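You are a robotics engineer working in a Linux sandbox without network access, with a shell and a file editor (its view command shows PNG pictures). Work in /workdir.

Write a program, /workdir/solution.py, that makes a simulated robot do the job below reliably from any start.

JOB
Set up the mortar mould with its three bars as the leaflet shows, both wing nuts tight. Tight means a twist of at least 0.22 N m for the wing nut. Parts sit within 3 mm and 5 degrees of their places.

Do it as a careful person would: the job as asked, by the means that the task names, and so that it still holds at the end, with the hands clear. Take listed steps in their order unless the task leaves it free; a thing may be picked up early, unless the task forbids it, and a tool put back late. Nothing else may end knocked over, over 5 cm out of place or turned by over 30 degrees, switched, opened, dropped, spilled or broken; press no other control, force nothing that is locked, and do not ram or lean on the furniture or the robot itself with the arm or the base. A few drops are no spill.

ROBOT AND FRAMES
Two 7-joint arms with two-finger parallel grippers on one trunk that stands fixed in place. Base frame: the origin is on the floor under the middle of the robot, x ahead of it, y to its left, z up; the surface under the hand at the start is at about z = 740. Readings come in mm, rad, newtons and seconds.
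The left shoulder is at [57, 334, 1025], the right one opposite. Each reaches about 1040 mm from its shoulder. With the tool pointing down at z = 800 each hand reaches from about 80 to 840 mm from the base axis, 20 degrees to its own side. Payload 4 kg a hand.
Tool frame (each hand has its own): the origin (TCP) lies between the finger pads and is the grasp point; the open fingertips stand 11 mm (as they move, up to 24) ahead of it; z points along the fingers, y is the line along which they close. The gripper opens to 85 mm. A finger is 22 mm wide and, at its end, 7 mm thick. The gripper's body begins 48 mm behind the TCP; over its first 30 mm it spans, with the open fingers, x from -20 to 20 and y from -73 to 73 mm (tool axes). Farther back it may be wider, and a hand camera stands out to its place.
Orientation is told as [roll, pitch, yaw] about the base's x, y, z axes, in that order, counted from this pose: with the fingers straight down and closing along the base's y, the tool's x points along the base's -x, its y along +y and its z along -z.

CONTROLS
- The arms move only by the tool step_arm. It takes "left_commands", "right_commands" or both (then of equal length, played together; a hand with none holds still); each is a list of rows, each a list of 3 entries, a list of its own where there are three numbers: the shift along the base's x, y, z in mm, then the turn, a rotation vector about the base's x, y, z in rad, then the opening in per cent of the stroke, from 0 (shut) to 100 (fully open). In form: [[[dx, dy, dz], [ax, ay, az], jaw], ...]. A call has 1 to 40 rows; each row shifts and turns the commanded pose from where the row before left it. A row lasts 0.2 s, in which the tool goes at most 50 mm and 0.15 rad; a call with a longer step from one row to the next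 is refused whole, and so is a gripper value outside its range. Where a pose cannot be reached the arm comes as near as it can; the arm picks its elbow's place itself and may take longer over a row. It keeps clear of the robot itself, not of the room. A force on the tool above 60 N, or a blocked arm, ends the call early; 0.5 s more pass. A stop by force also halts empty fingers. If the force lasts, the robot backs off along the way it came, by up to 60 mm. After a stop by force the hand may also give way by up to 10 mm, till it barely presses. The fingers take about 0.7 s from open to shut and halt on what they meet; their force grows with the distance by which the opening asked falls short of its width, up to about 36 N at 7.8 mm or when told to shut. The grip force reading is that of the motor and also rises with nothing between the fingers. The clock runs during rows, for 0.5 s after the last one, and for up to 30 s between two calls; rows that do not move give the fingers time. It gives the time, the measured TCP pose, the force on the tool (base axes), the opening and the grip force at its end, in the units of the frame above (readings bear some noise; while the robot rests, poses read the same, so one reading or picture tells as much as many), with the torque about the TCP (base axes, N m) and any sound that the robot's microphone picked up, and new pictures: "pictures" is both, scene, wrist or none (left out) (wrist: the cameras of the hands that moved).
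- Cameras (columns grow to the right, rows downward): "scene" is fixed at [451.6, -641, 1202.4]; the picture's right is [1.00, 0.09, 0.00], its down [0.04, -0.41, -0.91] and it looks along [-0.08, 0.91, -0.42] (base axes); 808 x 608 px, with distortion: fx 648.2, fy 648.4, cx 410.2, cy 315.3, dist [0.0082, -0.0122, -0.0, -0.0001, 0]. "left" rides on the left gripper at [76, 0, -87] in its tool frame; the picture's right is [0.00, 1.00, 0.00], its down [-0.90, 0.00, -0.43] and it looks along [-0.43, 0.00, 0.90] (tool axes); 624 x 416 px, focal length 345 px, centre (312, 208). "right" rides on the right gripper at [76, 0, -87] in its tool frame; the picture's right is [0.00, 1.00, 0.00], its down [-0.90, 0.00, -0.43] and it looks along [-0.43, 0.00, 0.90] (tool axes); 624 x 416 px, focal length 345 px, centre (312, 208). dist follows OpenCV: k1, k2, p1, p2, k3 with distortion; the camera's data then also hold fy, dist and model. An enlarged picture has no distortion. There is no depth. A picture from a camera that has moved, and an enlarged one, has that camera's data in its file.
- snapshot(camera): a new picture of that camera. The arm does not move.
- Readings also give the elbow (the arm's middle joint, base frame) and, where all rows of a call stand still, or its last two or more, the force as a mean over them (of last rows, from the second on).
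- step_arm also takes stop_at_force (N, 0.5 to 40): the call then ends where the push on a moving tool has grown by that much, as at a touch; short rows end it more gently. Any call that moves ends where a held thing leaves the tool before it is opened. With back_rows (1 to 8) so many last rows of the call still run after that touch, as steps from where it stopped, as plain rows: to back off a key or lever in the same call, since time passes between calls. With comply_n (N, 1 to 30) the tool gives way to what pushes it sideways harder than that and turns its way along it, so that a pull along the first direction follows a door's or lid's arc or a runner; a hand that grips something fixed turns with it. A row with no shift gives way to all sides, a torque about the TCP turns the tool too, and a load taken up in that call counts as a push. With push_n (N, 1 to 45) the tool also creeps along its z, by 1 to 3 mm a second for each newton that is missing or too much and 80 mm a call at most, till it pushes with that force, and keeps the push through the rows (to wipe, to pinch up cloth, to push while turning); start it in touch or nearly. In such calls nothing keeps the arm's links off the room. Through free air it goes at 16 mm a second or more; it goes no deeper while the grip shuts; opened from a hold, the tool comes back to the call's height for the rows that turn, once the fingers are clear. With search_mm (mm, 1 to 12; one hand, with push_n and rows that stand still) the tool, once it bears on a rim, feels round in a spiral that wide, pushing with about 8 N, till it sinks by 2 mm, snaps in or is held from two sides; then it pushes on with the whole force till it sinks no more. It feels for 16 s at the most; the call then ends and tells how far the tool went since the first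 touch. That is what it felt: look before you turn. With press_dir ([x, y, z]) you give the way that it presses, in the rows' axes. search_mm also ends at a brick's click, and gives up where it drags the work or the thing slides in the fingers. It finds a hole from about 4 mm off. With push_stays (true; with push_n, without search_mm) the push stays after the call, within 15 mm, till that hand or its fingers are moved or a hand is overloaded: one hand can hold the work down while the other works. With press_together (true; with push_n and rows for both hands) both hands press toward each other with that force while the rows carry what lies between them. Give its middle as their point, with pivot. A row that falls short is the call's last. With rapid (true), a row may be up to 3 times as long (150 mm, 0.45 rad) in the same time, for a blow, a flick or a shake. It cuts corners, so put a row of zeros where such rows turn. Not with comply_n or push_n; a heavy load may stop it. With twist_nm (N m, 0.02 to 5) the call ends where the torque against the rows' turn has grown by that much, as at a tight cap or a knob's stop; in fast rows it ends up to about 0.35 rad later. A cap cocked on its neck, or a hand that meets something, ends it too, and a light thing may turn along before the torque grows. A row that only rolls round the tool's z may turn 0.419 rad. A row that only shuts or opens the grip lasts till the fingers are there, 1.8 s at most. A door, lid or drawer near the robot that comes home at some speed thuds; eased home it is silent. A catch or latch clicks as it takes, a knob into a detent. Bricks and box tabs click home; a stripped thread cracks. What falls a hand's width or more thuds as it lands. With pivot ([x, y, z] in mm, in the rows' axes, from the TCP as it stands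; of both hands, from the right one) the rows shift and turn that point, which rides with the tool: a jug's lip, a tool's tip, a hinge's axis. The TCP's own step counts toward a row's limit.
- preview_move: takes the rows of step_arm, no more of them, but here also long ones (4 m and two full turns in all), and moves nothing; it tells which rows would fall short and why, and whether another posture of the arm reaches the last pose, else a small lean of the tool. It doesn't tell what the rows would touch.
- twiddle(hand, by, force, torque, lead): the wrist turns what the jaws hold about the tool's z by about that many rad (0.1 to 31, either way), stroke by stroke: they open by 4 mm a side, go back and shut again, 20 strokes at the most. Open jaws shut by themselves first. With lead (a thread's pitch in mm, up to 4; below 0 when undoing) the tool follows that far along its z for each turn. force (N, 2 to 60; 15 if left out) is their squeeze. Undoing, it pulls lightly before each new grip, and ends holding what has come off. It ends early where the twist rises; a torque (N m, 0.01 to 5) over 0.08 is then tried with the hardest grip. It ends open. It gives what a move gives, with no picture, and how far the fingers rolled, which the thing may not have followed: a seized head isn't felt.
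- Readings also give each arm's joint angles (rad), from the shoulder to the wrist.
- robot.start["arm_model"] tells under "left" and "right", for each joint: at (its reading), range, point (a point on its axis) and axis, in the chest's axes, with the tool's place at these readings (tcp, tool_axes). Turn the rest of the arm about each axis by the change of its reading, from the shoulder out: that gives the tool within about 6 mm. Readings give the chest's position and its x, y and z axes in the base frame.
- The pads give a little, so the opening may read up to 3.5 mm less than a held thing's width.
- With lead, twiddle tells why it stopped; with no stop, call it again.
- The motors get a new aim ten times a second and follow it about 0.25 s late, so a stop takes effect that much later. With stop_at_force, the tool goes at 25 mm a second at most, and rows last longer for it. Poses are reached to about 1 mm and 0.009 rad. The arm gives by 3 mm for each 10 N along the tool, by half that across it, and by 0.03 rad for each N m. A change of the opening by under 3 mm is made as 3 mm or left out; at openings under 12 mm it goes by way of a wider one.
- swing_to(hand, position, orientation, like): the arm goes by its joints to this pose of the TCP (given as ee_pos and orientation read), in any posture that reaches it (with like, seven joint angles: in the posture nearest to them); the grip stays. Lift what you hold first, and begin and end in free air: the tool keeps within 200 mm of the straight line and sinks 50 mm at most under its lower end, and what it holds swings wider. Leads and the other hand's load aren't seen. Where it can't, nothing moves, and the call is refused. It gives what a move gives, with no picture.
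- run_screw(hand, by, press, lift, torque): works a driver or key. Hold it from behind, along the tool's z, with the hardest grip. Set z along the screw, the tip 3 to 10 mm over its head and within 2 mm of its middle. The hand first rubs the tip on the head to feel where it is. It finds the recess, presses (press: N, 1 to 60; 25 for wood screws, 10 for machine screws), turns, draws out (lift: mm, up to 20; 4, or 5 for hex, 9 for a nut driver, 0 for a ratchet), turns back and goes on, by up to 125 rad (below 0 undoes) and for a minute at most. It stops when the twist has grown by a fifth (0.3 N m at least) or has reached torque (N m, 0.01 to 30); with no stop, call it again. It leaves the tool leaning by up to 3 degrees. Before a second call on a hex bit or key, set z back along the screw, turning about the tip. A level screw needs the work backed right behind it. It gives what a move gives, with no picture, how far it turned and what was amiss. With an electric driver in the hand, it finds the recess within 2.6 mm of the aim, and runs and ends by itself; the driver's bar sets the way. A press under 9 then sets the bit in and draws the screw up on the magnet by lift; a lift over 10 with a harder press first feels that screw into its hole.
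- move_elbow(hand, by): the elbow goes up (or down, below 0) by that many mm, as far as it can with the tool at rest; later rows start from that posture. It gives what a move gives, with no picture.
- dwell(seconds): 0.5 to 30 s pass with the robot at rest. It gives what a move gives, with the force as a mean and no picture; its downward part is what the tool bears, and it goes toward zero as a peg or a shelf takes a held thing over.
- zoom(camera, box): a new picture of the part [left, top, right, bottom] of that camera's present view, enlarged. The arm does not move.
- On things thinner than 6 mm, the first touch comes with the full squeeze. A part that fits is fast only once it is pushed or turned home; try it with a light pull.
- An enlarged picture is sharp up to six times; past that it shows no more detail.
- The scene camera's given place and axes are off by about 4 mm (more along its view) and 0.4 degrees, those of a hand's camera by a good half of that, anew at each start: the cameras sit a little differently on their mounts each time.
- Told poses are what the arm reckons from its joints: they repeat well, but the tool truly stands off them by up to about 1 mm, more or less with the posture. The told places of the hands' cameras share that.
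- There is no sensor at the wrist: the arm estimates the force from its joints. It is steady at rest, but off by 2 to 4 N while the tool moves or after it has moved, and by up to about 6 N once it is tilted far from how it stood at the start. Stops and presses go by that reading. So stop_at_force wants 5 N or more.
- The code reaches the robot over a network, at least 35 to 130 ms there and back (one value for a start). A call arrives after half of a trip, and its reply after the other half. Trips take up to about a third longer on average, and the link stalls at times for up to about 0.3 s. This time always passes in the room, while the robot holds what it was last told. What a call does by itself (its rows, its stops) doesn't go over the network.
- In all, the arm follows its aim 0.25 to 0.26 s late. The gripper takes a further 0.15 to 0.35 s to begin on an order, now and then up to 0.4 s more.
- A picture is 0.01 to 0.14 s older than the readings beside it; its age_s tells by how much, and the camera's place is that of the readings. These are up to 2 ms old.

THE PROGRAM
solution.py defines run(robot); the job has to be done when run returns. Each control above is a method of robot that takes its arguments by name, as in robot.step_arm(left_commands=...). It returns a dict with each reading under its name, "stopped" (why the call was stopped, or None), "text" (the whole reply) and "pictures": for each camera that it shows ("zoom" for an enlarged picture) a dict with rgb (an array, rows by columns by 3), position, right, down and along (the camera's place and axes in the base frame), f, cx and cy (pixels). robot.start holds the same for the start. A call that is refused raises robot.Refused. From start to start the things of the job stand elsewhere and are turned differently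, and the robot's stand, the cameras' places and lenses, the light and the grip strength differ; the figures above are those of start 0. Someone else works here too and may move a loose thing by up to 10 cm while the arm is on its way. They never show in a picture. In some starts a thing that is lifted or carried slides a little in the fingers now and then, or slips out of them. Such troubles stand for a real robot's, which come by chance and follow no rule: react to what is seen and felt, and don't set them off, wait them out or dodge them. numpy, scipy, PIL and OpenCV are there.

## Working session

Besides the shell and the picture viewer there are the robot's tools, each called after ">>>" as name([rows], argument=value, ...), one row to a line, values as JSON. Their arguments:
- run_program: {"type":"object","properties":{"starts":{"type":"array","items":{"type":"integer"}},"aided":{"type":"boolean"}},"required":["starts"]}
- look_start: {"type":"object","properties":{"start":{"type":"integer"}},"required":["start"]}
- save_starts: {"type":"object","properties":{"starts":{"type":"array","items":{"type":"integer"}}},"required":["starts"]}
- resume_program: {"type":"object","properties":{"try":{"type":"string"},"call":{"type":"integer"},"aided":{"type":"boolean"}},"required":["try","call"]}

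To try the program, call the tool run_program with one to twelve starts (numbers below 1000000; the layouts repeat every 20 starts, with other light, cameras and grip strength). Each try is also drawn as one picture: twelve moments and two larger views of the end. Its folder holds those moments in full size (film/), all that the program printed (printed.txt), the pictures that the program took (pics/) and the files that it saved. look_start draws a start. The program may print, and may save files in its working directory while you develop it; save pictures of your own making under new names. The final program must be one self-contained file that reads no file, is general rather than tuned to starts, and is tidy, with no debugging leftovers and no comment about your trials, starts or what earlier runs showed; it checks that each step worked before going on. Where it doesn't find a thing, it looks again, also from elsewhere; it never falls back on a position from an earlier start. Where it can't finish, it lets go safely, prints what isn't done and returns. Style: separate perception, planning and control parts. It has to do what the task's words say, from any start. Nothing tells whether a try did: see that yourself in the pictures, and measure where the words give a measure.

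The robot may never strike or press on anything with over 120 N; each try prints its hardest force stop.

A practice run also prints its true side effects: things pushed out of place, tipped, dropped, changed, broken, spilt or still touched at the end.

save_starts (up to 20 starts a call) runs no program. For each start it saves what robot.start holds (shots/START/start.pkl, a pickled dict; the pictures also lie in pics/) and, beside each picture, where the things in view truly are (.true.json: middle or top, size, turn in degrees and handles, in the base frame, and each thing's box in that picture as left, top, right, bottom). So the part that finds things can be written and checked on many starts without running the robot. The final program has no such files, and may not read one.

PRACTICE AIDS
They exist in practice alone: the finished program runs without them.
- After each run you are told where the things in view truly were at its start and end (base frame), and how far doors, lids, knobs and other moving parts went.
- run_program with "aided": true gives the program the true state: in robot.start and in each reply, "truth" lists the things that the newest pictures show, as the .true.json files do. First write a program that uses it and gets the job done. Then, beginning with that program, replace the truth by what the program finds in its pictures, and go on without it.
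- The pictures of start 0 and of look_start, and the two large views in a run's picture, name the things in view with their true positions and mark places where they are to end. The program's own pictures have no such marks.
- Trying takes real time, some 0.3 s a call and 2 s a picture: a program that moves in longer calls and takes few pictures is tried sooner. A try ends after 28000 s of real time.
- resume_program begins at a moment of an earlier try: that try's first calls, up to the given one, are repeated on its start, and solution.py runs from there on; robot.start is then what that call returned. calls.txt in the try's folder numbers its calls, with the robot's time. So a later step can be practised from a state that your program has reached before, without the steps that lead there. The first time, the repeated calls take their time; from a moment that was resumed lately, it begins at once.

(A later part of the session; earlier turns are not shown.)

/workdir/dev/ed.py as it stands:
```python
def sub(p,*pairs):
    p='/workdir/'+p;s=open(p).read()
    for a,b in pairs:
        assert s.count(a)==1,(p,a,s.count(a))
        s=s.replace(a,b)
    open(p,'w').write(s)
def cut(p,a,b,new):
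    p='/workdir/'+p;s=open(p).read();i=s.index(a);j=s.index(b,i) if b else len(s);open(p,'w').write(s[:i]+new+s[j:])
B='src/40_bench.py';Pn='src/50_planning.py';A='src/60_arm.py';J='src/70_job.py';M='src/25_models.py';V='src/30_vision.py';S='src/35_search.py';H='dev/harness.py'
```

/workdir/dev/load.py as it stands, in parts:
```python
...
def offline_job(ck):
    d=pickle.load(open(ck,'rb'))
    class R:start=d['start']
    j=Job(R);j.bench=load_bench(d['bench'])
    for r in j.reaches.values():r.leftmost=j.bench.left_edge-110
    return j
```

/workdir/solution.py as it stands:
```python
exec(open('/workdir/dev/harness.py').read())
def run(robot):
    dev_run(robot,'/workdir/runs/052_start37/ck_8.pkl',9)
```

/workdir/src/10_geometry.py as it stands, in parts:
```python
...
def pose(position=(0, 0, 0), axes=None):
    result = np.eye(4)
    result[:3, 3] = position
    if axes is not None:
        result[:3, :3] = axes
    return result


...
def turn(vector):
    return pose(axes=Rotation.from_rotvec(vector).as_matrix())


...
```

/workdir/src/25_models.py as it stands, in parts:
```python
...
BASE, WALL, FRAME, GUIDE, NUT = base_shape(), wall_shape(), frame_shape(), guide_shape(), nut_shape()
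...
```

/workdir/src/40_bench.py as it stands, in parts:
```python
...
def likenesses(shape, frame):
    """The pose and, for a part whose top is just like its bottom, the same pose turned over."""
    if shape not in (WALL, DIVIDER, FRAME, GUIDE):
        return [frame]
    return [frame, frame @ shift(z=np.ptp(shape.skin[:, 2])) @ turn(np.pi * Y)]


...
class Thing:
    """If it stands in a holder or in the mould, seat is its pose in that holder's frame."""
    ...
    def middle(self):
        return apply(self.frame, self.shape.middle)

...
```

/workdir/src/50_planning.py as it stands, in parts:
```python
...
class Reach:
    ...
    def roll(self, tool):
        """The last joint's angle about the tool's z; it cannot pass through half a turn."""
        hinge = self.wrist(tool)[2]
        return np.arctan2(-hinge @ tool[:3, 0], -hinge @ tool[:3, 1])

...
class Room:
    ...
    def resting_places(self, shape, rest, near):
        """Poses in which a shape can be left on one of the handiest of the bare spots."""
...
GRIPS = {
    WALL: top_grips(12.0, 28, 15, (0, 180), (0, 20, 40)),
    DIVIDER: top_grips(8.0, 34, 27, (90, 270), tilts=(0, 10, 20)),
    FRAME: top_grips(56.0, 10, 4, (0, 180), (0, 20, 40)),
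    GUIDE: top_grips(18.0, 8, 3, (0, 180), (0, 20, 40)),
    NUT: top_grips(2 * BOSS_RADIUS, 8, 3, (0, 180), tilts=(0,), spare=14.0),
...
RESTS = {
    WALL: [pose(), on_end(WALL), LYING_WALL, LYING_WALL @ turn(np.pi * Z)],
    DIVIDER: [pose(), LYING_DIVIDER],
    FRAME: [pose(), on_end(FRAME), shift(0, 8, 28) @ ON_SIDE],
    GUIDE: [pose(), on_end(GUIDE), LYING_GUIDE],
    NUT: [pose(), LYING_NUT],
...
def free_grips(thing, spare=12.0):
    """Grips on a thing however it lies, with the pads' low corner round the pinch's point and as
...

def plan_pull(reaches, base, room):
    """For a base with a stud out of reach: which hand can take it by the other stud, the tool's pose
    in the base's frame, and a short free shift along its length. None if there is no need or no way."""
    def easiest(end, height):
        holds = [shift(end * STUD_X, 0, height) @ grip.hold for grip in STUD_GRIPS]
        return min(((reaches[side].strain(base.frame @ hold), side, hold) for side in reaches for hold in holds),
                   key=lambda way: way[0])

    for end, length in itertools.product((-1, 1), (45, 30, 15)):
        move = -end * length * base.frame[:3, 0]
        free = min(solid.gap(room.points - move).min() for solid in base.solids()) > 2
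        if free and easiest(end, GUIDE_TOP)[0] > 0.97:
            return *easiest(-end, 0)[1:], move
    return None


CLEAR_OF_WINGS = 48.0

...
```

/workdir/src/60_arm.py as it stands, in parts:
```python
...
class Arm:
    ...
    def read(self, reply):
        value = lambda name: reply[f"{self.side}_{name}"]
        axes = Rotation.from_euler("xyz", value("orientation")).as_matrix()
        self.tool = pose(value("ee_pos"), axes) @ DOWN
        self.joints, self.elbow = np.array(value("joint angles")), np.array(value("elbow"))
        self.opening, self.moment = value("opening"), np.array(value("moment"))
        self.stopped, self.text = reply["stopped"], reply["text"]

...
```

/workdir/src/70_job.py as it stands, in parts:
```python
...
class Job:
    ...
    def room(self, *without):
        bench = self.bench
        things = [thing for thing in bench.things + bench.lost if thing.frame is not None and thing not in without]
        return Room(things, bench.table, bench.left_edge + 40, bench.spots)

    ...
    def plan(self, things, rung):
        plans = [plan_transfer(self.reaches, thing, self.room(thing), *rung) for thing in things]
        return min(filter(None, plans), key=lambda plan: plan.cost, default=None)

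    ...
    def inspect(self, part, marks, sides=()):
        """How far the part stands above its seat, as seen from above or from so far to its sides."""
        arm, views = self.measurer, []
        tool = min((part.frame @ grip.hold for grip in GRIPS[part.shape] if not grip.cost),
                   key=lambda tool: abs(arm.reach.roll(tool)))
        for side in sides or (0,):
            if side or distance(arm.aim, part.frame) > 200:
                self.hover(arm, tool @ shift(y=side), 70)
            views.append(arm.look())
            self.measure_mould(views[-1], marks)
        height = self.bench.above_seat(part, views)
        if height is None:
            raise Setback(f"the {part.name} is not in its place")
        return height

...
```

```bash
cd /workdir; W=200 ./lg runs/054_start37 | grep -v "s plan " | grep -v "s #.* follow\|pads" | sed -n '1,75p' | cut -c1-200; W=200 ./lg runs/054_start37 | grep "s plan " | awk '{n[$1]++; t[$1]+=$4} END{for(k in n) if(t[k]>5) print k,n[k],t[k]}' | sort -n
```

```text
217 445s == 9 a wing nut on its stud
229 473s picked F[ 0. 0.6 -1.4] M[ 0.24 -0.23 -0.09] op39.6 q7 2.54
239 491s set down wing nut [450.0 -60.0 740.0 | 0.0 0.0 30.0]
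251 517s picked F[ 0.5 -0.3 -1. ] M[ 0.17 0.12 -0.03] op16.8 q7 1.58
258 532s inserted [ 1.9 0.4 4. 4.5 -0.5 1.7] F[-2.1 1.2 5.5] M[0.17 0.32 0.16] op16.8 q7 -0.17
262 537s #32 above_seat wing nut sup 0.82 n152 [ 0.4 0.2 5.4 0.1 0.9 -25.8]
262 537s #33 above_seat wing nut sup 0.68 n157 [ -0.2 -0.3 5.8 -1.2 0. -26.3]
262 537s above_seat wing nut 5.39
294 621s ! step_arm stopped in row 9 (left hand): the torque grew by the amount asked; the commanded pose is now the measured one [] [740.8, 152.1, 848.1] [0.9, 0.5, -0.6] False
303 643s ! step_arm stopped in row 16 (left hand): the torque grew by the amount asked; the commanded pose is now the measured one [] [740.6, 151.8, 847.5] [0.1, -1.2, -0.4] False
325 696s screwed: twist 0.00 in 63 calls
325 696s == 10 a wing nut on its stud
336 724s picked F[ 0. 0.9 -0.8] M[0.16 0.09 0.04] op39.6 q7 0.86
346 740s set down wing nut [529.4 -240.0 748.4 | 90.0 0.0 90.0]
349 744s PRINT Setback with a wing nut on its stud: the wing nut is not where it was.
350 746s ! step_arm None ['right hand out of reach, approached as far as the arm can: row 3 (row 3: joint 6 at its end (1 is at the shoulder); short by 32.0 mm and 0.0 rad)'] [541.7, -245.2, 908.6] [-
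360 772s revise1 edge 630.00 3 views; lost ['wing nut']
360 772s accept wing nut 0.32 [544.4 -243.1 752.9 | -121.7 0.0 -89.3] | rejected wing nut 0.30 wing nut 0.16 wing nut 0.13
360 772s searched in 10s; lost []
360 772s drag wing nut [544.4 -243.1 752.9 | -121.7 0.0 -89.3]
369 825s dragged to [584.7 -242.8 752.9 | -121.7 0.0 -89.2]
377 844s revise2 edge 630.00 3 views; lost ['wing nut']
377 844s accept wing nut 0.28 [585.0 -243.1 752.7 | -119.2 0.0 -87.0] | rejected wing nut 0.27 wing nut 0.11 wing nut 0.10
377 844s searched in 11s; lost []
377 844s drag wing nut [585.0 -243.1 752.7 | -119.2 0.0 -87.0]
386 896s dragged to [625.6 -242.5 752.7 | -119.2 -0.0 -87.0]
394 914s revise3 edge 630.00 3 views; lost ['wing nut']
394 914s accept wing nut 0.29 [627.2 -243.1 752.9 | -121.7 0.0 -82.5] | rejected wing nut 0.26 wing nut 0.12 wing nut 0.11
394 914s searched in 10s; lost []
394 914s drag wing nut [627.2 -243.1 752.9 | -121.7 0.0 -82.5]
403 967s dragged to [667.8 -242.6 752.9 | -121.7 0.0 -82.5]
411 985s revise4 edge 630.00 3 views; lost ['wing nut']
411 985s accept wing nut 0.29 [668.0 -242.4 752.9 | 121.7 -0.0 96.2] | rejected wing nut 0.29 wing nut 0.10 wing nut 0.09
411 985s searched in 10s; lost []
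420 1011s picked F[ 1.3 1.2 -1.3] M[ 0. -0.08 0.05] op39.2 q7 -0.03
431 1030s set down wing nut [455.3 -9.2 748.4 | 90.0 0.0 -150.0]
441 1052s PRINT Setback with a wing nut on its stud: the hand met something on its way down to the wing nut.
455 1087s revise5 edge 630.00 3 views; lost ['wing nut']
455 1087s accept wing nut 0.46 [453.6 -11.8 748.4 | 90.0 0.0 -150.6] | rejected wing nut 0.13 wing nut 0.10 wing nut 0.09
455 1087s searched in 11s; lost []
464 1116s picked F[-1.5 -1.6 -1.1] M[ 0.3 -0.22 0.14] op40.0 q7 0.62
475 1134s set down wing nut [540.0 -240.0 740.0 | 0.0 0.0 -150.0]
488 1157s picked F[-0.2 1.5 -0.9] M[ 0.18 -0.07 -0.1 ] op16.8 q7 0.76
495 1169s ! step_arm stopped in row 3 (right hand): it sank and bears again, or is held from two sides; the commanded pose is now the measured one [] [522.3, 159.4, 853.8] [0.4, 0.6, 2.9] False
495 1169s search ['the right tool went since the first touch: [-0.7, 0.1, -7.3]', 'stopped in row 3 (right hand): it sank and bears again, or is held from two sides; the commanded pose is now the meas
495 1169s inserted [ 2. -0.5 5. -2.4 -11.2 0.4] F[0.4 0.6 2.9] M[ 0.09 -0.03 -0.02] op16.8 q7 -0.65
499 1174s #124 above_seat wing nut sup 0.82 n196 [ 0.3 -0.3 7. 4.9 -0.1 -10.7]
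499 1174s above_seat wing nut 7.09
557 1320s screwed: twist 0.00 in 58 calls
557 1320s == 11 both wing nuts tight
558 1320s #126 above_seat wing nut sup 0.78 n187 [-0.3 0.6 1.3 -1.8 -0.8 -1.7]
558 1320s above_seat wing nut 1.32
611 1460s ! step_arm stopped in row 6 (right hand): the torque grew by the amount asked; the commanded pose is now the measured one [] [520.8, 159.4, 847.9] [-1.2, 0.9, 0.0] False
615 1468s ! step_arm stopped in row 9 (right hand): the torque grew by the amount asked; the commanded pose is now the measured one [] [520.7, 159.5, 847.9] [-1.3, 0.8, -0.5] False
619 1475s ! step_arm stopped in row 4 (right hand): the torque grew by the amount asked; the commanded pose is now the measured one [] [520.7, 159.5, 848.0] [-0.9, -0.2, 1.4] False
624 1482s screwed: twist 0.87 in 66 calls
624 1482s PRINT Wing nut 1 holds against 0.9 N m.
626 1486s above_seat wing nut None
626 1486s PRINT Setback with both wing nuts tight: the wing nut is not in its place.
637 1511s revise6 edge 630.00 3 views; lost ['wing nut']
637 1511s accept wing nut 0.36 [741.0 151.9 821.0 | 0.2 0.1 -92.6] | rejected 
637 1511s searched in 1s; lost []
642 1527s #129 above_seat wing nut sup 0.78 n185 [ 0.1 -0.1 -1.3 -2.4 1.1 -5.2]
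642 1527s above_seat wing nut -1.30
646 1540s ! step_arm stopped in row 13 (right hand): the torque grew by the amount asked; the commanded pose is now the measured one [] [521.0, 159.9, 848.4] [0.9, 0.3, 1.1] False
651 1547s screwed: twist 0.81 in 9 calls
651 1547s PRINT Wing nut 1 holds against 0.8 N m.
653 1551s above_seat wing nut None
653 1551s PRINT Setback with both wing nuts tight: the wing nut is not in its place.
664 1576s revise7 edge 630.00 3 views; lost ['wing nut']
664 1576s accept wing nut 0.36 [741.1 151.9 821.0 | 0.3 -0.1 -92.2] | rejected 
664 1576s searched in 1s; lost []
669 1593s #132 above_seat wing nut sup 0.79 n161 [ 0. 0. -1.5 -2.3 1.1 -49.3]
669 1593s #133 above_seat wing nut sup 0.78 n142 [ 0. -0.1 -1.5 0.9 0. 156. ]
669 1593s above_seat wing nut -1.49
360 292 28.8
377 292 40.3
394 292 28.3
```

```bash
cd /workdir && python3 - <<'EOF'
exec(open('/workdir/dev/ed.py').read())
sub(J,
('''        """How far the part stands above its seat, as seen from above or from so far to its sides."""
        arm, views = self.measurer, []
        tool = min((part.frame @ grip.hold for grip in GRIPS[part.shape] if not grip.cost),
                   key=lambda tool: abs(arm.reach.roll(tool)))
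''','''        """How far the part stands above its seat, as seen from above or from so far to its sides.
        The arm that measured last does it, unless the part is hard for it to reach."""
        def strain(arm):
            return min(arm.reach.strain(tool) for tool in tools)

        tools = [part.frame @ grip.hold for grip in GRIPS[part.shape] if not grip.cost]
        if self.measurer is None or strain(self.measurer) > 0.8:
            self.measurer = min(self.arms.values(), key=strain)
        arm, views = self.measurer, []
        tool = min(tools, key=lambda tool: abs(arm.reach.roll(tool)))
'''))
EOF
cat > /tmp/tn.py <<'EOF'
exec(open('/workdir/dev/load.py').read())
j=offline_job('/workdir/runs/054_start37/ck_10.pkl')
for v in ([544.4,-243.1,752.9,-121.7,0,-89.3],[585.0,-243.1,752.7,-119.2,0,-87],[627.2,-243.1,752.9,-121.7,0,-82.5],[668.0,-242.4,752.9,121.7,0,96.2],[544.4,-243.1,752.9,121.7,0,90.7]):
    F=pose(v[:3],Rotation.from_euler('xyz',np.array(v[3:])*DEG).as_matrix());t=Thing(NUT,F)
    print(v,[[ (round(g.width),round(np.degrees(np.arccos(-(f@g.hold)[2,2])))) for g in free_grips(Thing(NUT,f))] for f in likenesses(NUT,F)])
    nut=[x for x in j.bench.things if x.shape is NUT and not x.holder][0];nut.frame=F
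    for rest in RESTS[NUT]:
        g=j.room().resting_places(NUT,rest,t.middle());t0=time.time();p=j.plan([nut],(g,20,any_grips));print('  ',len(g),p and (p.side,round(p.cost,2)),'%.1f'%(time.time()-t0))
EOF
python3 /tmp/tn.py; sed -n 94,112p src/40_bench.py; grep -n "def likenesses" -A12 src/*.py; grep -n "def squared" -A12 src/*.py | head -20
```

```text
[544.4, -243.1, 752.9, -121.7, 0, -89.3] [[(40, 0), (40, 15), (40, 15), (40, 30), (40, 30), (40, 40), (40, 40), (40, 45), (40, 45), (40, 50), (40, 50), (40, 58), (40, 58), (40, 0), (40, 15), (40, 15), (40, 30), (40, 30), (40, 40), (40, 40), (40, 45), (40, 45), (40, 50), (40, 50), (40, 58), (40, 58)]]
   72 None 0.0
   72 None 0.0
[585.0, -243.1, 752.7, -119.2, 0, -87] [[(40, 0), (40, 15), (40, 15), (40, 30), (40, 30), (40, 40), (40, 40), (40, 45), (40, 45), (40, 50), (40, 50), (40, 58), (40, 58), (40, 0), (40, 15), (40, 15), (40, 30), (40, 30), (40, 40), (40, 40), (40, 45), (40, 45), (40, 50), (40, 50), (40, 58), (40, 58)]]
   72 None 0.0
   72 None 0.0
[627.2, -243.1, 752.9, -121.7, 0, -82.5] [[(40, 0), (40, 15), (40, 15), (40, 30), (40, 30), (40, 40), (40, 40), (40, 45), (40, 45), (40, 50), (40, 50), (40, 58), (40, 58), (40, 0), (40, 15), (40, 15), (40, 30), (40, 30), (40, 40), (40, 40), (40, 45), (40, 45), (40, 50), (40, 50), (40, 58), (40, 58)]]
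   72 None 0.0
   72 None 0.0
[668.0, -242.4, 752.9, 121.7, 0, 96.2] [[(40, 0), (40, 15), (40, 15), (40, 30), (40, 30), (40, 40), (40, 40), (40, 45), (40, 45), (40, 50), (40, 50), (40, 58), (40, 58), (40, 0), (40, 15), (40, 15), (40, 30), (40, 30), (40, 40), (40, 40), (40, 45), (40, 45), (40, 50), (40, 50), (40, 58), (40, 58)]]
   72 None 0.0
   72 ('right', np.float64(2.32)) 0.2
[544.4, -243.1, 752.9, 121.7, 0, 90.7] [[(40, 0), (40, 15), (40, 15), (40, 30), (40, 30), (40, 40), (40, 40), (40, 45), (40, 45), (40, 50), (40, 50), (40, 58), (40, 58), (40, 0), (40, 15), (40, 15), (40, 30), (40, 30), (40, 40), (40, 40), (40, 45), (40, 45), (40, 50), (40, 50), (40, 58), (40, 58)]]
   72 None 0.0
   72 ('right', np.float64(1.78)) 0.2


def squared(shape, frame):
    """A lying nut may have rolled until a wing touches; it is gripped just as if it had not."""
    if shape is not NUT or abs(frame[2, 2]) > 0.7:
        return frame
    return frame @ turn(-wrap(np.arctan2(frame[2, 0], frame[2, 1]), np.pi) * Z)


def fit_either_way(shape, frame, *arguments, **options):
    """As fit, but also tries the poses that look much the same: a wall turned round, a nut turned a little."""
    angles = {WALL: [180], NUT: [-20, -10, 10, 20]}.get(shape, [])
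    found, *others = (fit(shape, squared(shape, frame) @ turn(angle * DEG * Z), *arguments, **options)
                      for angle in (0, *angles))
    return best_of([found] + [other for other in others if other.support > found.support + 0.03])


def colour_match(thing, views, others):
    """How well the views show a part's colour where it is thought to be, from 0 to 1."""
src/40_bench.py:21:def likenesses(shape, frame):
src/40_bench.py-22-    """The pose and, for a part whose top is just like its bottom, the same pose turned over."""
src/40_bench.py-23-    if shape not in (WALL, DIVIDER, FRAME, GUIDE):
src/40_bench.py-24-        return [frame]
src/40_bench.py-25-    return [frame, frame @ shift(z=np.ptp(shape.skin[:, 2])) @ turn(np.pi * Y)]
src/40_bench.py-26-
src/40_bench.py-27-
src/40_bench.py-28-LAID_OUT = [
src/40_bench.py-29-    Stance(BASE, ("grey", "red", "blue"), PLATE_TOP),
src/40_bench.py-30-    Stance(WALL, GREY, 40.0),
src/40_bench.py-31-    Stance(FRAME, ("red",), 16.0),
src/40_bench.py-32-    Stance(GUIDE, ("blue",), 12.0),
src/40_bench.py-33-    Stance(RACK, ("grey", "brass"), 18.0),
src/40_bench.py:96:def squared(shape, frame):
src/40_bench.py-97-    """A lying nut may have rolled until a wing touches; it is gripped just as if it had not."""
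src/40_bench.py-98-    if shape is not NUT or abs(frame[2, 2]) > 0.7:
src/40_bench.py-99-        return frame
src/40_bench.py-100-    return frame @ turn(-wrap(np.arctan2(frame[2, 0], frame[2, 1]), np.pi) * Z)
src/40_bench.py-101-
src/40_bench.py-102-
src/40_bench.py-103-def fit_either_way(shape, frame, *arguments, **options):
src/40_bench.py-104-    """As fit, but also tries the poses that look much the same: a wall turned round, a nut turned a little."""
src/40_bench.py-105-    angles = {WALL: [180], NUT: [-20, -10, 10, 20]}.get(shape, [])
src/40_bench.py-106-    found, *others = (fit(shape, squared(shape, frame) @ turn(angle * DEG * Z), *arguments, **options)
src/40_bench.py-107-                      for angle in (0, *angles))
src/40_bench.py-108-    return best_of([found] + [other for other in others if other.support > found.support + 0.03])
```

```bash
cd /workdir && grep -n "likenesses(" src/*.py | cut -c1-150; python3 - <<'EOF'
exec(open('/workdir/dev/ed.py').read())
sub(B,
('''    """The pose and, for a part whose top is just like its bottom, the same pose turned over."""
''','''    """The pose and one that is just the same: a nut turned round, a part without a top turned over."""
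    if shape is NUT:
        return [frame, frame @ turn(np.pi * Z)]
'''))
EOF
python3 /tmp/tn.py | grep -v "^\["; ./build; cp solution.py good_055.py
```

```text
src/40_bench.py:21:def likenesses(shape, frame):
src/50_planning.py:306:    for frame in likenesses(shape, thing.frame) if goals else ():
   72 None 0.0
   72 ('right', np.float64(1.78)) 0.2
   72 None 0.0
   72 ('right', np.float64(1.67)) 0.2
   72 None 0.0
   72 ('right', np.float64(2.08)) 0.2
   72 None 0.0
   72 ('right', np.float64(2.32)) 0.3
   72 None 0.0
   72 ('right', np.float64(1.78)) 0.2
2276 solution.py
```

```bash
cd /workdir && ./devsol >/dev/null
```

```text
(no output)
```

>>> run_program(starts=[37,57,48,43])

```text
start 37: the program ran to its end; ended at 1601 s after 712 calls; force stops 0; side effects: none; picture: runs/055_start37/film.png
truly, at the start (base frame, mm): mould base middle [631.0, 156.0, 788.0], turned 178.0 degrees; grooved wall middle [425.0, 495.0, 760.0], turned -92.0 degrees; grooved wall middle [479.0, 360.0, 760.0], turned -95.0 degrees; brass divider middle [580.0, 27.0, 766.0], turned -90.0 degrees; brass divider middle [581.0, -17.0, 766.0], turned -90.0 degrees; brass divider middle [581.0, -61.0, 766.0], turned -90.0 degrees; brass divider middle [581.0, -105.0, 766.0], turned -90.0 degrees; red hopper frame middle [705.0, 463.0, 748.0], turned -79.0 degrees; blue bar guide middle [401.0, 86.0, 746.0], turned -96.0 degrees; black collared bar middle [693.0, -55.0, 788.0], turned -113.0 degrees; yellow collared bar middle [672.0, -105.0, 788.0], turned -113.0 degrees; black collared bar middle [715.0, -4.0, 788.0], turned -113.0 degrees; wing nut middle [460.0, 62.0, 748.0], turned 171.0 degrees; wing nut middle [450.0, -162.0, 748.0], turned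 21.0 degrees; divider holder middle [581.0, -39.0, 749.0], turned -90.0 degrees; bar holder middle [693.0, -55.0, 756.0], turned -113.0 degrees
truly, at the end (base frame, mm): mould base middle [631.0, 156.0, 788.0], turned 178.0 degrees; grooved wall middle [632.0, 182.0, 772.0], turned 178.0 degrees; grooved wall middle [630.0, 130.0, 772.0], turned -2.0 degrees; brass divider middle [703.0, 153.0, 772.0], turned -2.0 degrees; brass divider middle [655.0, 156.0, 772.0], turned -2.0 degrees; brass divider middle [607.0, 158.0, 772.0], turned -2.0 degrees; brass divider middle [559.0, 158.0, 772.0], turned -2.0 degrees; red hopper frame middle [632.0, 156.0, 800.0], turned -2.0 degrees; blue bar guide middle [631.0, 156.0, 814.0], turned -2.0 degrees; black collared bar middle [583.0, 157.0, 804.0], turned -2.0 degrees; yellow collared bar middle [631.0, 156.0, 804.0], turned 148.0 degrees; black collared bar middle [679.0, 154.0, 804.0], turned -92.0 degrees; wing nut middle [521.0, 160.0, 830.0], turned -112.0 degrees; wing nut middle [741.0, 152.0, 830.0], turned 76.0 degrees
Setback with a wing nut on its stud: the wing nut is not where it was.
Setback with a wing nut on its stud: the wing nut is not where it was.
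Wing nut 1 holds against 0.7 N m.
Wing nut 2 holds against 1.4 N m.
Wing nut 1 holds against 0.9 N m.
The mould is set up.

start 57: the program ran to its end; ended at 1264 s after 600 calls; force stops 0; side effects: none; picture: runs/055_start57/film.png
truly, at the start (base frame, mm): mould base middle [631.0, 156.0, 788.0], turned 178.0 degrees; grooved wall middle [425.0, 495.0, 760.0], turned -92.0 degrees; grooved wall middle [479.0, 360.0, 760.0], turned -95.0 degrees; brass divider middle [580.0, 27.0, 766.0], turned -90.0 degrees; brass divider middle [581.0, -17.0, 766.0], turned -90.0 degrees; brass divider middle [581.0, -61.0, 766.0], turned -90.0 degrees; brass divider middle [581.0, -105.0, 766.0], turned -90.0 degrees; red hopper frame middle [705.0, 463.0, 748.0], turned -79.0 degrees; blue bar guide middle [401.0, 86.0, 746.0], turned -96.0 degrees; black collared bar middle [693.0, -55.0, 788.0], turned -113.0 degrees; yellow collared bar middle [671.0, -106.0, 788.0], turned -113.0 degrees; black collared bar middle [715.0, -5.0, 788.0], turned -113.0 degrees; wing nut middle [460.0, 62.0, 748.0], turned 171.0 degrees; wing nut middle [450.0, -163.0, 748.0], turned 21.0 degrees; divider holder middle [581.0, -39.0, 749.0], turned -90.0 degrees; bar holder middle [693.0, -55.0, 756.0], turned -113.0 degrees
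truly, at the end (base frame, mm): mould base middle [631.0, 156.0, 788.0], turned 178.0 degrees; grooved wall middle [632.0, 182.0, 772.0], turned 178.0 degrees; grooved wall middle [630.0, 130.0, 772.0], turned -2.0 degrees; brass divider middle [655.0, 156.0, 772.0], turned -2.0 degrees; brass divider middle [703.0, 154.0, 772.0], turned -2.0 degrees; brass divider middle [607.0, 157.0, 772.0], turned -2.0 degrees; red hopper frame middle [631.0, 156.0, 800.0], turned -2.0 degrees; blue bar guide middle [631.0, 156.0, 814.0], turned -2.0 degrees; black collared bar middle [583.0, 158.0, 804.0], turned 120.0 degrees; yellow collared bar middle [630.0, 156.0, 804.0], turned 148.0 degrees; black collared bar middle [678.0, 154.0, 804.0], turned -91.0 degrees; wing nut middle [521.0, 160.0, 830.0], turned 123.0 degrees; wing nut middle [741.0, 152.0, 830.0], turned 178.0 degrees
Wing nut 1 holds against 0.9 N m.
Wing nut 2 holds against 1.2 N m.
Wing nut 1 holds against 1.3 N m.
The mould is set up.

start 48: the program ran to its end; ended at 1408 s after 643 calls; force stops 0; side effects: none; picture: runs/055_start48/film.png
truly, at the start (base frame, mm): mould base middle [623.0, 96.0, 788.0], turned -71.0 degrees; grooved wall middle [421.0, 417.0, 760.0], turned 95.0 degrees; grooved wall middle [468.0, 322.0, 760.0], turned -96.0 degrees; brass divider middle [427.0, -117.0, 766.0], turned -82.0 degrees; brass divider middle [434.0, -160.0, 766.0], turned -82.0 degrees; brass divider middle [440.0, -204.0, 766.0], turned -82.0 degrees; brass divider middle [446.0, -247.0, 766.0], turned -82.0 degrees; red hopper frame middle [731.0, 407.0, 748.0], turned -163.0 degrees; blue bar guide middle [438.0, 79.0, 746.0], turned -84.0 degrees; black collared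 bar middle [655.0, -186.0, 788.0], turned -92.0 degrees; yellow collared bar middle [652.0, -241.0, 788.0], turned -92.0 degrees; black collared bar middle [657.0, -131.0, 788.0], turned -92.0 degrees; wing nut middle [369.0, 113.0, 748.0], turned -133.0 degrees; wing nut middle [519.0, -137.0, 748.0], turned 7.0 degrees; divider holder middle [437.0, -182.0, 749.0], turned -82.0 degrees; leaflet middle [865.0, 105.0, 873.0], turned -82.0 degrees
truly, at the end (base frame, mm): mould base middle [623.0, 96.0, 788.0], turned -72.0 degrees; grooved wall middle [648.0, 104.0, 772.0], turned 108.0 degrees; grooved wall middle [598.0, 88.0, 772.0], turned -72.0 degrees; brass divider middle [632.0, 73.0, 772.0], turned -72.0 degrees; brass divider middle [647.0, 28.0, 772.0], turned -71.0 degrees; brass divider middle [616.0, 119.0, 772.0], turned -72.0 degrees; brass divider middle [600.0, 164.0, 772.0], turned 109.0 degrees; red hopper frame middle [623.0, 96.0, 800.0], turned -72.0 degrees; blue bar guide middle [623.0, 96.0, 814.0], turned -72.0 degrees; black collared bar middle [608.0, 141.0, 804.0], turned 17.0 degrees; yellow collared bar middle [623.0, 96.0, 804.0], turned -132.0 degrees; black collared bar middle [638.0, 50.0, 804.0], turned -105.0 degrees; wing nut middle [588.0, 200.0, 830.0], turned 20.0 degrees; wing nut middle [658.0, -8.0, 830.0], turned -71.0 degrees; divider holder middle [437.0, -183.0, 749.0], turned -82.0 degrees
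Wing nut 1 holds against 1.0 N m.
Wing nut 2 holds against 1.4 N m.
Wing nut 1 holds against 1.1 N m.
The mould is set up.

start 43: the program ran to its end; ended at 1540 s after 690 calls; force stops 0; side effects: none; picture: runs/055_start43/film.png
truly, at the start (base frame, mm): mould base middle [500.0, 177.0, 788.0], turned -74.0 degrees; grooved wall middle [388.0, 91.0, 760.0], turned 93.0 degrees; grooved wall middle [634.0, 410.0, 760.0], turned 38.0 degrees; brass divider middle [480.0, -83.0, 766.0], turned -90.0 degrees; brass divider middle [480.0, -127.0, 766.0], turned -90.0 degrees; brass divider middle [481.0, -171.0, 766.0], turned -90.0 degrees; brass divider middle [481.0, -215.0, 766.0], turned -90.0 degrees; red hopper frame middle [659.0, 163.0, 748.0], turned -85.0 degrees; blue bar guide middle [567.0, -241.0, 746.0], turned 83.0 degrees; black collared bar middle [675.0, -216.0, 788.0], turned -108.0 degrees; yellow collared bar middle [658.0, -268.0, 788.0], turned -108.0 degrees; black collared bar middle [691.0, -164.0, 788.0], turned -108.0 degrees; wing nut middle [828.0, -190.0, 748.0], turned -118.0 degrees; wing nut middle [688.0, -15.0, 748.0], turned -146.0 degrees; divider holder middle [481.0, -149.0, 749.0], turned -90.0 degrees; bar holder middle [675.0, -216.0, 756.0], turned -108.0 degrees
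truly, at the end (base frame, mm): mould base middle [500.0, 177.0, 788.0], turned -74.0 degrees; grooved wall middle [526.0, 184.0, 772.0], turned 106.0 degrees; grooved wall middle [476.0, 170.0, 772.0], turned -74.0 degrees; brass divider middle [520.0, 108.0, 772.0], turned -74.0 degrees; brass divider middle [508.0, 154.0, 772.0], turned -74.0 degrees; brass divider middle [494.0, 200.0, 772.0], turned -74.0 degrees; brass divider middle [481.0, 246.0, 772.0], turned 106.0 degrees; red hopper frame middle [500.0, 177.0, 800.0], turned -74.0 degrees; blue bar guide middle [500.0, 177.0, 814.0], turned -74.0 degrees; black collared bar middle [514.0, 131.0, 804.0], turned 136.0 degrees; yellow collared bar middle [500.0, 176.0, 804.0], turned -18.0 degrees; black collared bar middle [487.0, 223.0, 804.0], turned -134.0 degrees; wing nut middle [470.0, 283.0, 830.0], turned -171.0 degrees; wing nut middle [531.0, 71.0, 830.0], turned 107.0 degrees; divider holder middle [480.0, -148.0, 749.0], turned -90.0 degrees
Setback with a wing nut on its stud: the wing nut is not where it was.
Wing nut 1 holds against 0.8 N m.
Wing nut 2 holds against 1.0 N m.
Wing nut 1 holds against 0.9 N m.
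The mould is set up.
```

```bash
cd /workdir; for d in runs/055_*; do echo $d; W=150 ./lg $d | grep "PRINT\|screwed\|cpu\|drag \|reach'" | grep -v "holds against" | cut -c1-150; done
```

```text
runs/055_start37
320 688s screwed: twist 0.00 in 57 calls
344 739s PRINT Setback with a wing nut on its stud: the wing nut is not where it was.
374 814s drag wing nut [414.7 -80.8 748.4 | 120.0 -90.0 0.0]
380 834s PRINT Setback with a wing nut on its stud: the wing nut is not where it was.
492 1116s screwed: twist 0.00 in 61 calls
555 1260s screwed: twist 0.72 in 62 calls
612 1396s screwed: twist 1.40 in 54 calls
630 1434s screwed: twist 0.94 in 15 calls
712 1601s PRINT The mould is set up.
712 1601s cpu 96.57 elbow y 463.00 edge 630.00
runs/055_start43
258 542s PRINT Setback with a wing nut on its stud: the wing nut is not where it was.
356 767s screwed: twist 0.00 in 60 calls
474 1060s screwed: twist 0.00 in 56 calls
545 1220s screwed: twist 0.83 in 70 calls
598 1349s screwed: twist 0.98 in 51 calls
610 1378s screwed: twist 0.94 in 9 calls
690 1540s PRINT The mould is set up.
690 1540s cpu 92.36 elbow y 509.10 edge 580.00
runs/055_start48
324 690s screwed: twist 0.00 in 58 calls
429 928s screwed: twist 0.00 in 60 calls
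495 1081s screwed: twist 0.99 in 65 calls
538 1183s screwed: twist 1.38 in 40 calls
550 1209s screwed: twist 1.15 in 10 calls
643 1408s PRINT The mould is set up.
643 1408s cpu 55.92 elbow y 469.10 edge 580.00
runs/055_start57
316 649s screwed: twist 0.00 in 53 calls
417 872s screwed: twist 0.00 in 61 calls
469 992s screwed: twist 0.86 in 51 calls
515 1102s screwed: twist 1.16 in 43 calls
527 1128s screwed: twist 1.26 in 9 calls
600 1264s PRINT The mould is set up.
600 1264s cpu 62.67 elbow y 466.20 edge 635.00
```

```bash
cd /workdir && W=170 ./lg runs/055_start37 | awk '$1>=320 && $1<=432' | grep -v "plan 0.0s none" | awk '!/s plan / || !seen[$1]++' | cut -c1-170 | head -48; echo; W=170 ./lg runs/055_start43 | awk '$1>=225 && $1<=290' | grep -v "plan 0.0s none" | awk '!/s plan / || !seen[$1]++' | cut -c1-170 | head -30
cat > /tmp/pull.py <<'EOF'
_src=open('/workdir/src/50_planning.py').read()
exec(_src[_src.index('def plan_pull'):_src.index('CLEAR_OF_WINGS =')].replace('> 0.97','> 0.9'),globals())
EOF
./devsol "exec(open('/tmp/pull.py').read(),globals());dev_run(robot,None,0,2)" >/dev/null
```

```text
320 688s screwed: twist 0.00 in 57 calls
320 688s == 10 a wing nut on its stud
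320 688s plan 0.7s none wing nut
326 709s #130 follow wing nut sup 0.74 n193 [-0.8 -1.2 -1.5 -0. 18.9 0. ]
326 709s #131 follow wing nut sup 0.57 n218 [-0.6 -0.3 -0.9 -1.9 5.1 0. ]
326 709s #132 follow wing nut sup 0.63 n230 [-0.6 -0.9 -1.2 -3.1 17.7 0. ]
326 709s #133 follow wing nut sup 0.66 n218 [-0.8 0.1 -0.9 1.2 6.9 -0. ]
326 709s #134 follow wing nut sup 0.58 n218 [-0.9 0.3 -0.9 2.4 6.6 -0. ]
328 712s #135 follow wing nut sup 0.68 n222 [-0.2 -2. -0.4 -0.1 7.3 0. ]
328 712s #136 follow wing nut sup 0.53 n213 [ 0.3 -1.3 0. -2.1 5.6 0. ]
328 712s #137 follow wing nut sup 0.56 n219 [ 0.1 -1.2 0.1 -2. 10.8 0. ]
328 712s #138 follow wing nut sup 0.55 n218 [-0.4 -1. -0. -0.7 -3.3 -0. ]
328 712s #139 follow wing nut sup 0.50 n213 [-0.6 -1.1 0. 1.9 5.5 0. ]
331 718s picked F[ 0.9 0.3 -0.8] M[ 0.28 -0.1 0.07] op39.6 q7 0.86
335 726s #140 follow_load wing nut sup 0.67 n209 [ 0.4 -4.7 -3.1 -42.7 -1.8 0.1]
335 726s #141 follow_load wing nut sup 0.66 n209 [ 0.5 -4.7 -3.1 -42.7 -1.8 0.1]
337 728s #142 follow_load wing nut sup 0.67 n208 [ 0.2 0.1 0.2 -3.4 -1.6 -0.3]
337 728s #143 follow_load wing nut sup 0.67 n208 [ 0.2 0.1 0.2 -3.2 -1.6 -0.3]
341 734s set down wing nut [529.4 -240.0 748.4 | 90.0 0.0 90.0]
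341 734s plan 1.0s wing nut right 3.22 grip[0.0 16.3 23.8 | 180.0 -50.0 -90.0] 43
344 739s #144 follow wing nut sup 0.23 n229 [-1.2 -2. 2.5 0.1 -0.5 0. ]
344 739s #145 follow wing nut sup 0.20 n231 [-2.3 -2.4 2.3 3.1 -8.4 -0. ]
344 739s #146 follow wing nut sup 0.20 n225 [-4.2 -2. 2.6 1.1 -6.2 0. ]
344 739s #147 follow wing nut sup 0.21 n231 [-2.8 -0.9 2.6 -0.3 -1.9 0. ]
344 739s #148 follow wing nut sup 0.20 n240 [-3. -0.2 2.6 -1.1 -3. -0. ]
344 739s PRINT Setback with a wing nut on its stud: the wing nut is not where it was.
345 741s ! step_arm None ['right hand out of reach, approached as far as the arm can: row 3 (row 3: joint 6 at its end (1 is at the shoulder); short by 30.0 mm and 0.017 
355 768s revise2 edge 630.00 3 views; lost ['wing nut']
355 768s accept wing nut 0.33 [545.3 -243.6 752.9 | 121.7 0.0 87.0] | rejected wing nut 0.31 wing nut 0.31 wing nut 0.14
355 768s searched in 12s; lost []
355 768s plan 0.4s wing nut right 1.75 grip[0.0 19.7 9.0 | 0.0 -73.3 90.0] 1
359 788s #149 follow wing nut sup 0.78 n107 [ 0.4 -0.6 -0.4 0.1 0.4 -0.3]
359 788s #150 follow wing nut sup 0.57 n115 [ 0.5 0. -0.3 0.4 -1. 0.7]
359 788s #151 follow wing nut sup 0.83 n80 [ 0.5 0.1 -0.3 0.4 -2.1 1.4]
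359 788s #152 follow wing nut sup 0.81 n88 [ 0.3 0.1 -0.3 -0.2 -1.1 0.6]
359 788s #153 follow wing nut sup 0.62 n114 [ 0.3 -0.2 -0.3 1. 2.6 -1.7]
361 792s #154 follow wing nut sup 0.67 n150 [-0.2 -1.2 -0.5 0.1 3.1 -1.9]
361 792s #155 follow wing nut sup 0.52 n175 [ 0.2 -0.5 -0.4 -4.7 12.9 -8.3]
361 792s #156 follow wing nut sup 0.60 n198 [-0. -0.2 -0.3 -1.2 6.9 -4.2]
361 792s #157 follow wing nut sup 0.62 n190 [-0.1 0.2 -0.1 -0.7 -4.2 2.5]
361 792s #158 follow wing nut sup 0.53 n176 [-0.2 -0.1 -0.1 -0.9 -2.5 1.6]
364 798s picked F[-0.3 0.4 -1.4] M[ 0.35 -0.11 -0.02] op12.4 q7 -0.12
368 805s #159 follow_load wing nut sup 0.28 n107 [ 2.1 -0. -1.4 0. -39.1 0.1]
368 805s #160 follow_load wing nut sup 0.28 n126 [ 2.1 -0.2 0.6 0. 186. -0. ]
370 808s #161 follow_load wing nut sup 0.25 n131 [ 2.2 0.3 -1.7 -0.1 52. -0.5]
370 808s #162 follow_load wing nut sup 0.22 n126 [ 0.2 -0.1 -0.2 0.1 170.7 -0.1]
374 814s set down wing nut [414.7 -80.8 748.4 | 120.0 -90.0 0.0]
374 814s plan 0.1s none wing nut

225 472s #96 follow_mould mould sup 0.91 n475 [ 0.6 0.2 -0.3 2. -0.7 0.7]
225 472s #97 above_seat bar guide sup 0.89 n224 [-0.1 0. 0.5 0. 0.2 2.1]
225 472s #98 above_seat bar guide sup 0.91 n224 [-0.4 0. 1.5 0.4 7. 1.9]
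225 472s above_seat bar guide 0.54
225 472s == 9 a wing nut on its stud
225 472s plan 0.3s wing nut left 2.84 grip[-0.0 14.8 26.3 | -180.0 40.0 90.0] 19
231 495s ! move_elbow None ['left hand out of reach, approached as far as the arm can: row 1'] [318.2, -440.5, 1042.1] [0.2, -0.7, -1.2] [-0.424, -0.047, -0.014, 1.92, -0
233 495s #99 follow wing nut sup 0.82 n116 [ 0.1 -0.5 0.4 -0. -2.6 -0. ]
233 495s #100 follow wing nut sup 0.75 n141 [ 0.4 -0.1 0.3 -0.8 2.1 0. ]
233 495s #101 follow wing nut sup 0.85 n134 [ 0.2 0.1 0.3 0.4 -2.1 0. ]
233 495s #102 follow wing nut sup 0.84 n134 [ 0.1 -0.1 0.4 -0.6 -3.6 -0. ]
233 495s #103 follow wing nut sup 0.70 n138 [-0.2 0.2 0.5 -1.1 -3.2 -0. ]
235 499s #104 follow wing nut sup 0.67 n148 [ -0.2 -1. -0.4 0. -10.8 -0. ]
235 499s #105 follow wing nut sup 0.61 n181 [ 0.1 -0.3 -0.4 -5.3 15. 0. ]
235 499s #106 follow wing nut sup 0.72 n190 [ 0. -0.4 -0.6 2.2 -12.3 0. ]
235 499s #107 follow wing nut sup 0.71 n182 [ -0.2 -1. -0.6 -3.1 -17.7 0. ]
235 499s #108 follow wing nut sup 0.59 n181 [ -0.2 -0.1 -0.5 -6.6 -18.4 -0. ]
238 505s picked F[-1.6 0.9 0.8] M[ 0.29 -0.12 -0.01] op39.7 q7 -0.19
243 517s #109 follow_load wing nut sup 0.80 n149 [ 0.1 -3.6 -0.7 -31.1 -0.2 0. ]
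243 517s #110 follow_load wing nut sup 0.81 n148 [ 0.1 -3.5 -0.6 -29.5 -0.2 0. ]
245 520s #111 follow_load wing nut sup 0.81 n149 [ 0. -0.3 -0.1 -5.5 -0.1 -0. ]
245 520s #112 follow_load wing nut sup 0.81 n149 [ 0. -0.3 -0.1 -6.1 -0.1 -0. ]
249 526s set down wing nut [480.0 420.0 740.0 | 0.0 0.0 -150.0]
249 526s plan 0.0s wing nut left 0.19 grip[0.0 0.0 27.4 | 180.0 0.0 180.0] 0
252 531s #113 follow_mould mould sup 0.84 n1321 [ 0.2 -0.8 -0.4 1.4 -0.2 -2.2]
256 538s #114 follow wing nut sup 0.77 n195 [ 0.5 2.6 -1. -0. -0. -1.4]
256 538s #115 follow wing nut sup 0.63 n151 [-0.8 2.5 -0.4 -0. -0. 1.9]
256 538s #116 follow wing nut sup 0.65 n153 [-0.2 2.5 -0.7 0. -0.1 -1.3]
256 538s #117 follow wing nut sup 0.65 n160 [ 0.7 2.4 -0.7 -0.1 -0.1 1.1]
256 538s #118 follow wing nut sup 0.62 n152 [ 0.9 2.3 -0.4 -0.1 -0. -0.7]
```

>>> run_program(starts=[17])

```text
start 17: the program ran to its end; ended at 552 s after 251 calls; force stops 0; side effects: none; picture: runs/056_start17/film.png
truly, at the start (base frame, mm): mould base middle [631.0, 156.0, 788.0], turned 178.0 degrees; grooved wall middle [425.0, 495.0, 760.0], turned -92.0 degrees; grooved wall middle [479.0, 360.0, 760.0], turned -95.0 degrees; brass divider middle [580.0, 27.0, 766.0], turned -90.0 degrees; brass divider middle [581.0, -17.0, 766.0], turned -90.0 degrees; brass divider middle [581.0, -61.0, 766.0], turned -90.0 degrees; brass divider middle [581.0, -105.0, 766.0], turned -90.0 degrees; red hopper frame middle [705.0, 463.0, 748.0], turned -79.0 degrees; blue bar guide middle [401.0, 86.0, 746.0], turned -96.0 degrees; black collared bar middle [693.0, -55.0, 788.0], turned -113.0 degrees; yellow collared bar middle [671.0, -106.0, 788.0], turned -113.0 degrees; black collared bar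 middle [715.0, -5.0, 788.0], turned -113.0 degrees; wing nut middle [460.0, 62.0, 748.0], turned 171.0 degrees; wing nut middle [450.0, -163.0, 748.0], turned 21.0 degrees; divider holder middle [581.0, -39.0, 749.0], turned -90.0 degrees; bar holder middle [693.0, -55.0, 756.0], turned -113.0 degrees
truly, at the end (base frame, mm): mould base middle [599.0, 159.0, 788.0], turned 178.0 degrees; grooved wall middle [598.0, 133.0, 772.0], turned -2.0 degrees; grooved wall middle [509.0, -269.0, 834.0], turned 90.0 degrees; brass divider middle [580.0, 27.0, 766.0], turned -90.0 degrees; brass divider middle [581.0, -17.0, 766.0], turned -90.0 degrees; brass divider middle [581.0, -61.0, 766.0], turned -90.0 degrees; brass divider middle [581.0, -105.0, 766.0], turned -90.0 degrees; red hopper frame middle [705.0, 463.0, 748.0], turned -79.0 degrees; blue bar guide middle [401.0, 86.0, 746.0], turned -96.0 degrees; black collared bar middle [693.0, -55.0, 788.0], turned -113.0 degrees; yellow collared bar middle [671.0, -106.0, 788.0], turned -113.0 degrees; black collared bar middle [715.0, -5.0, 788.0], turned -113.0 degrees; wing nut middle [460.0, 62.0, 748.0], turned 171.0 degrees; wing nut middle [450.0, -163.0, 748.0], turned 21.0 degrees
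Setback with a wall on its pins: the left arm stopped: the wall slipped out.
Setback with a wall on its pins: the wall is not in its place.
Setback with a wall on its pins: the wall is not in its place.
Setback with a wall on its pins: the wall is not in its place.
The mould is set up.
```

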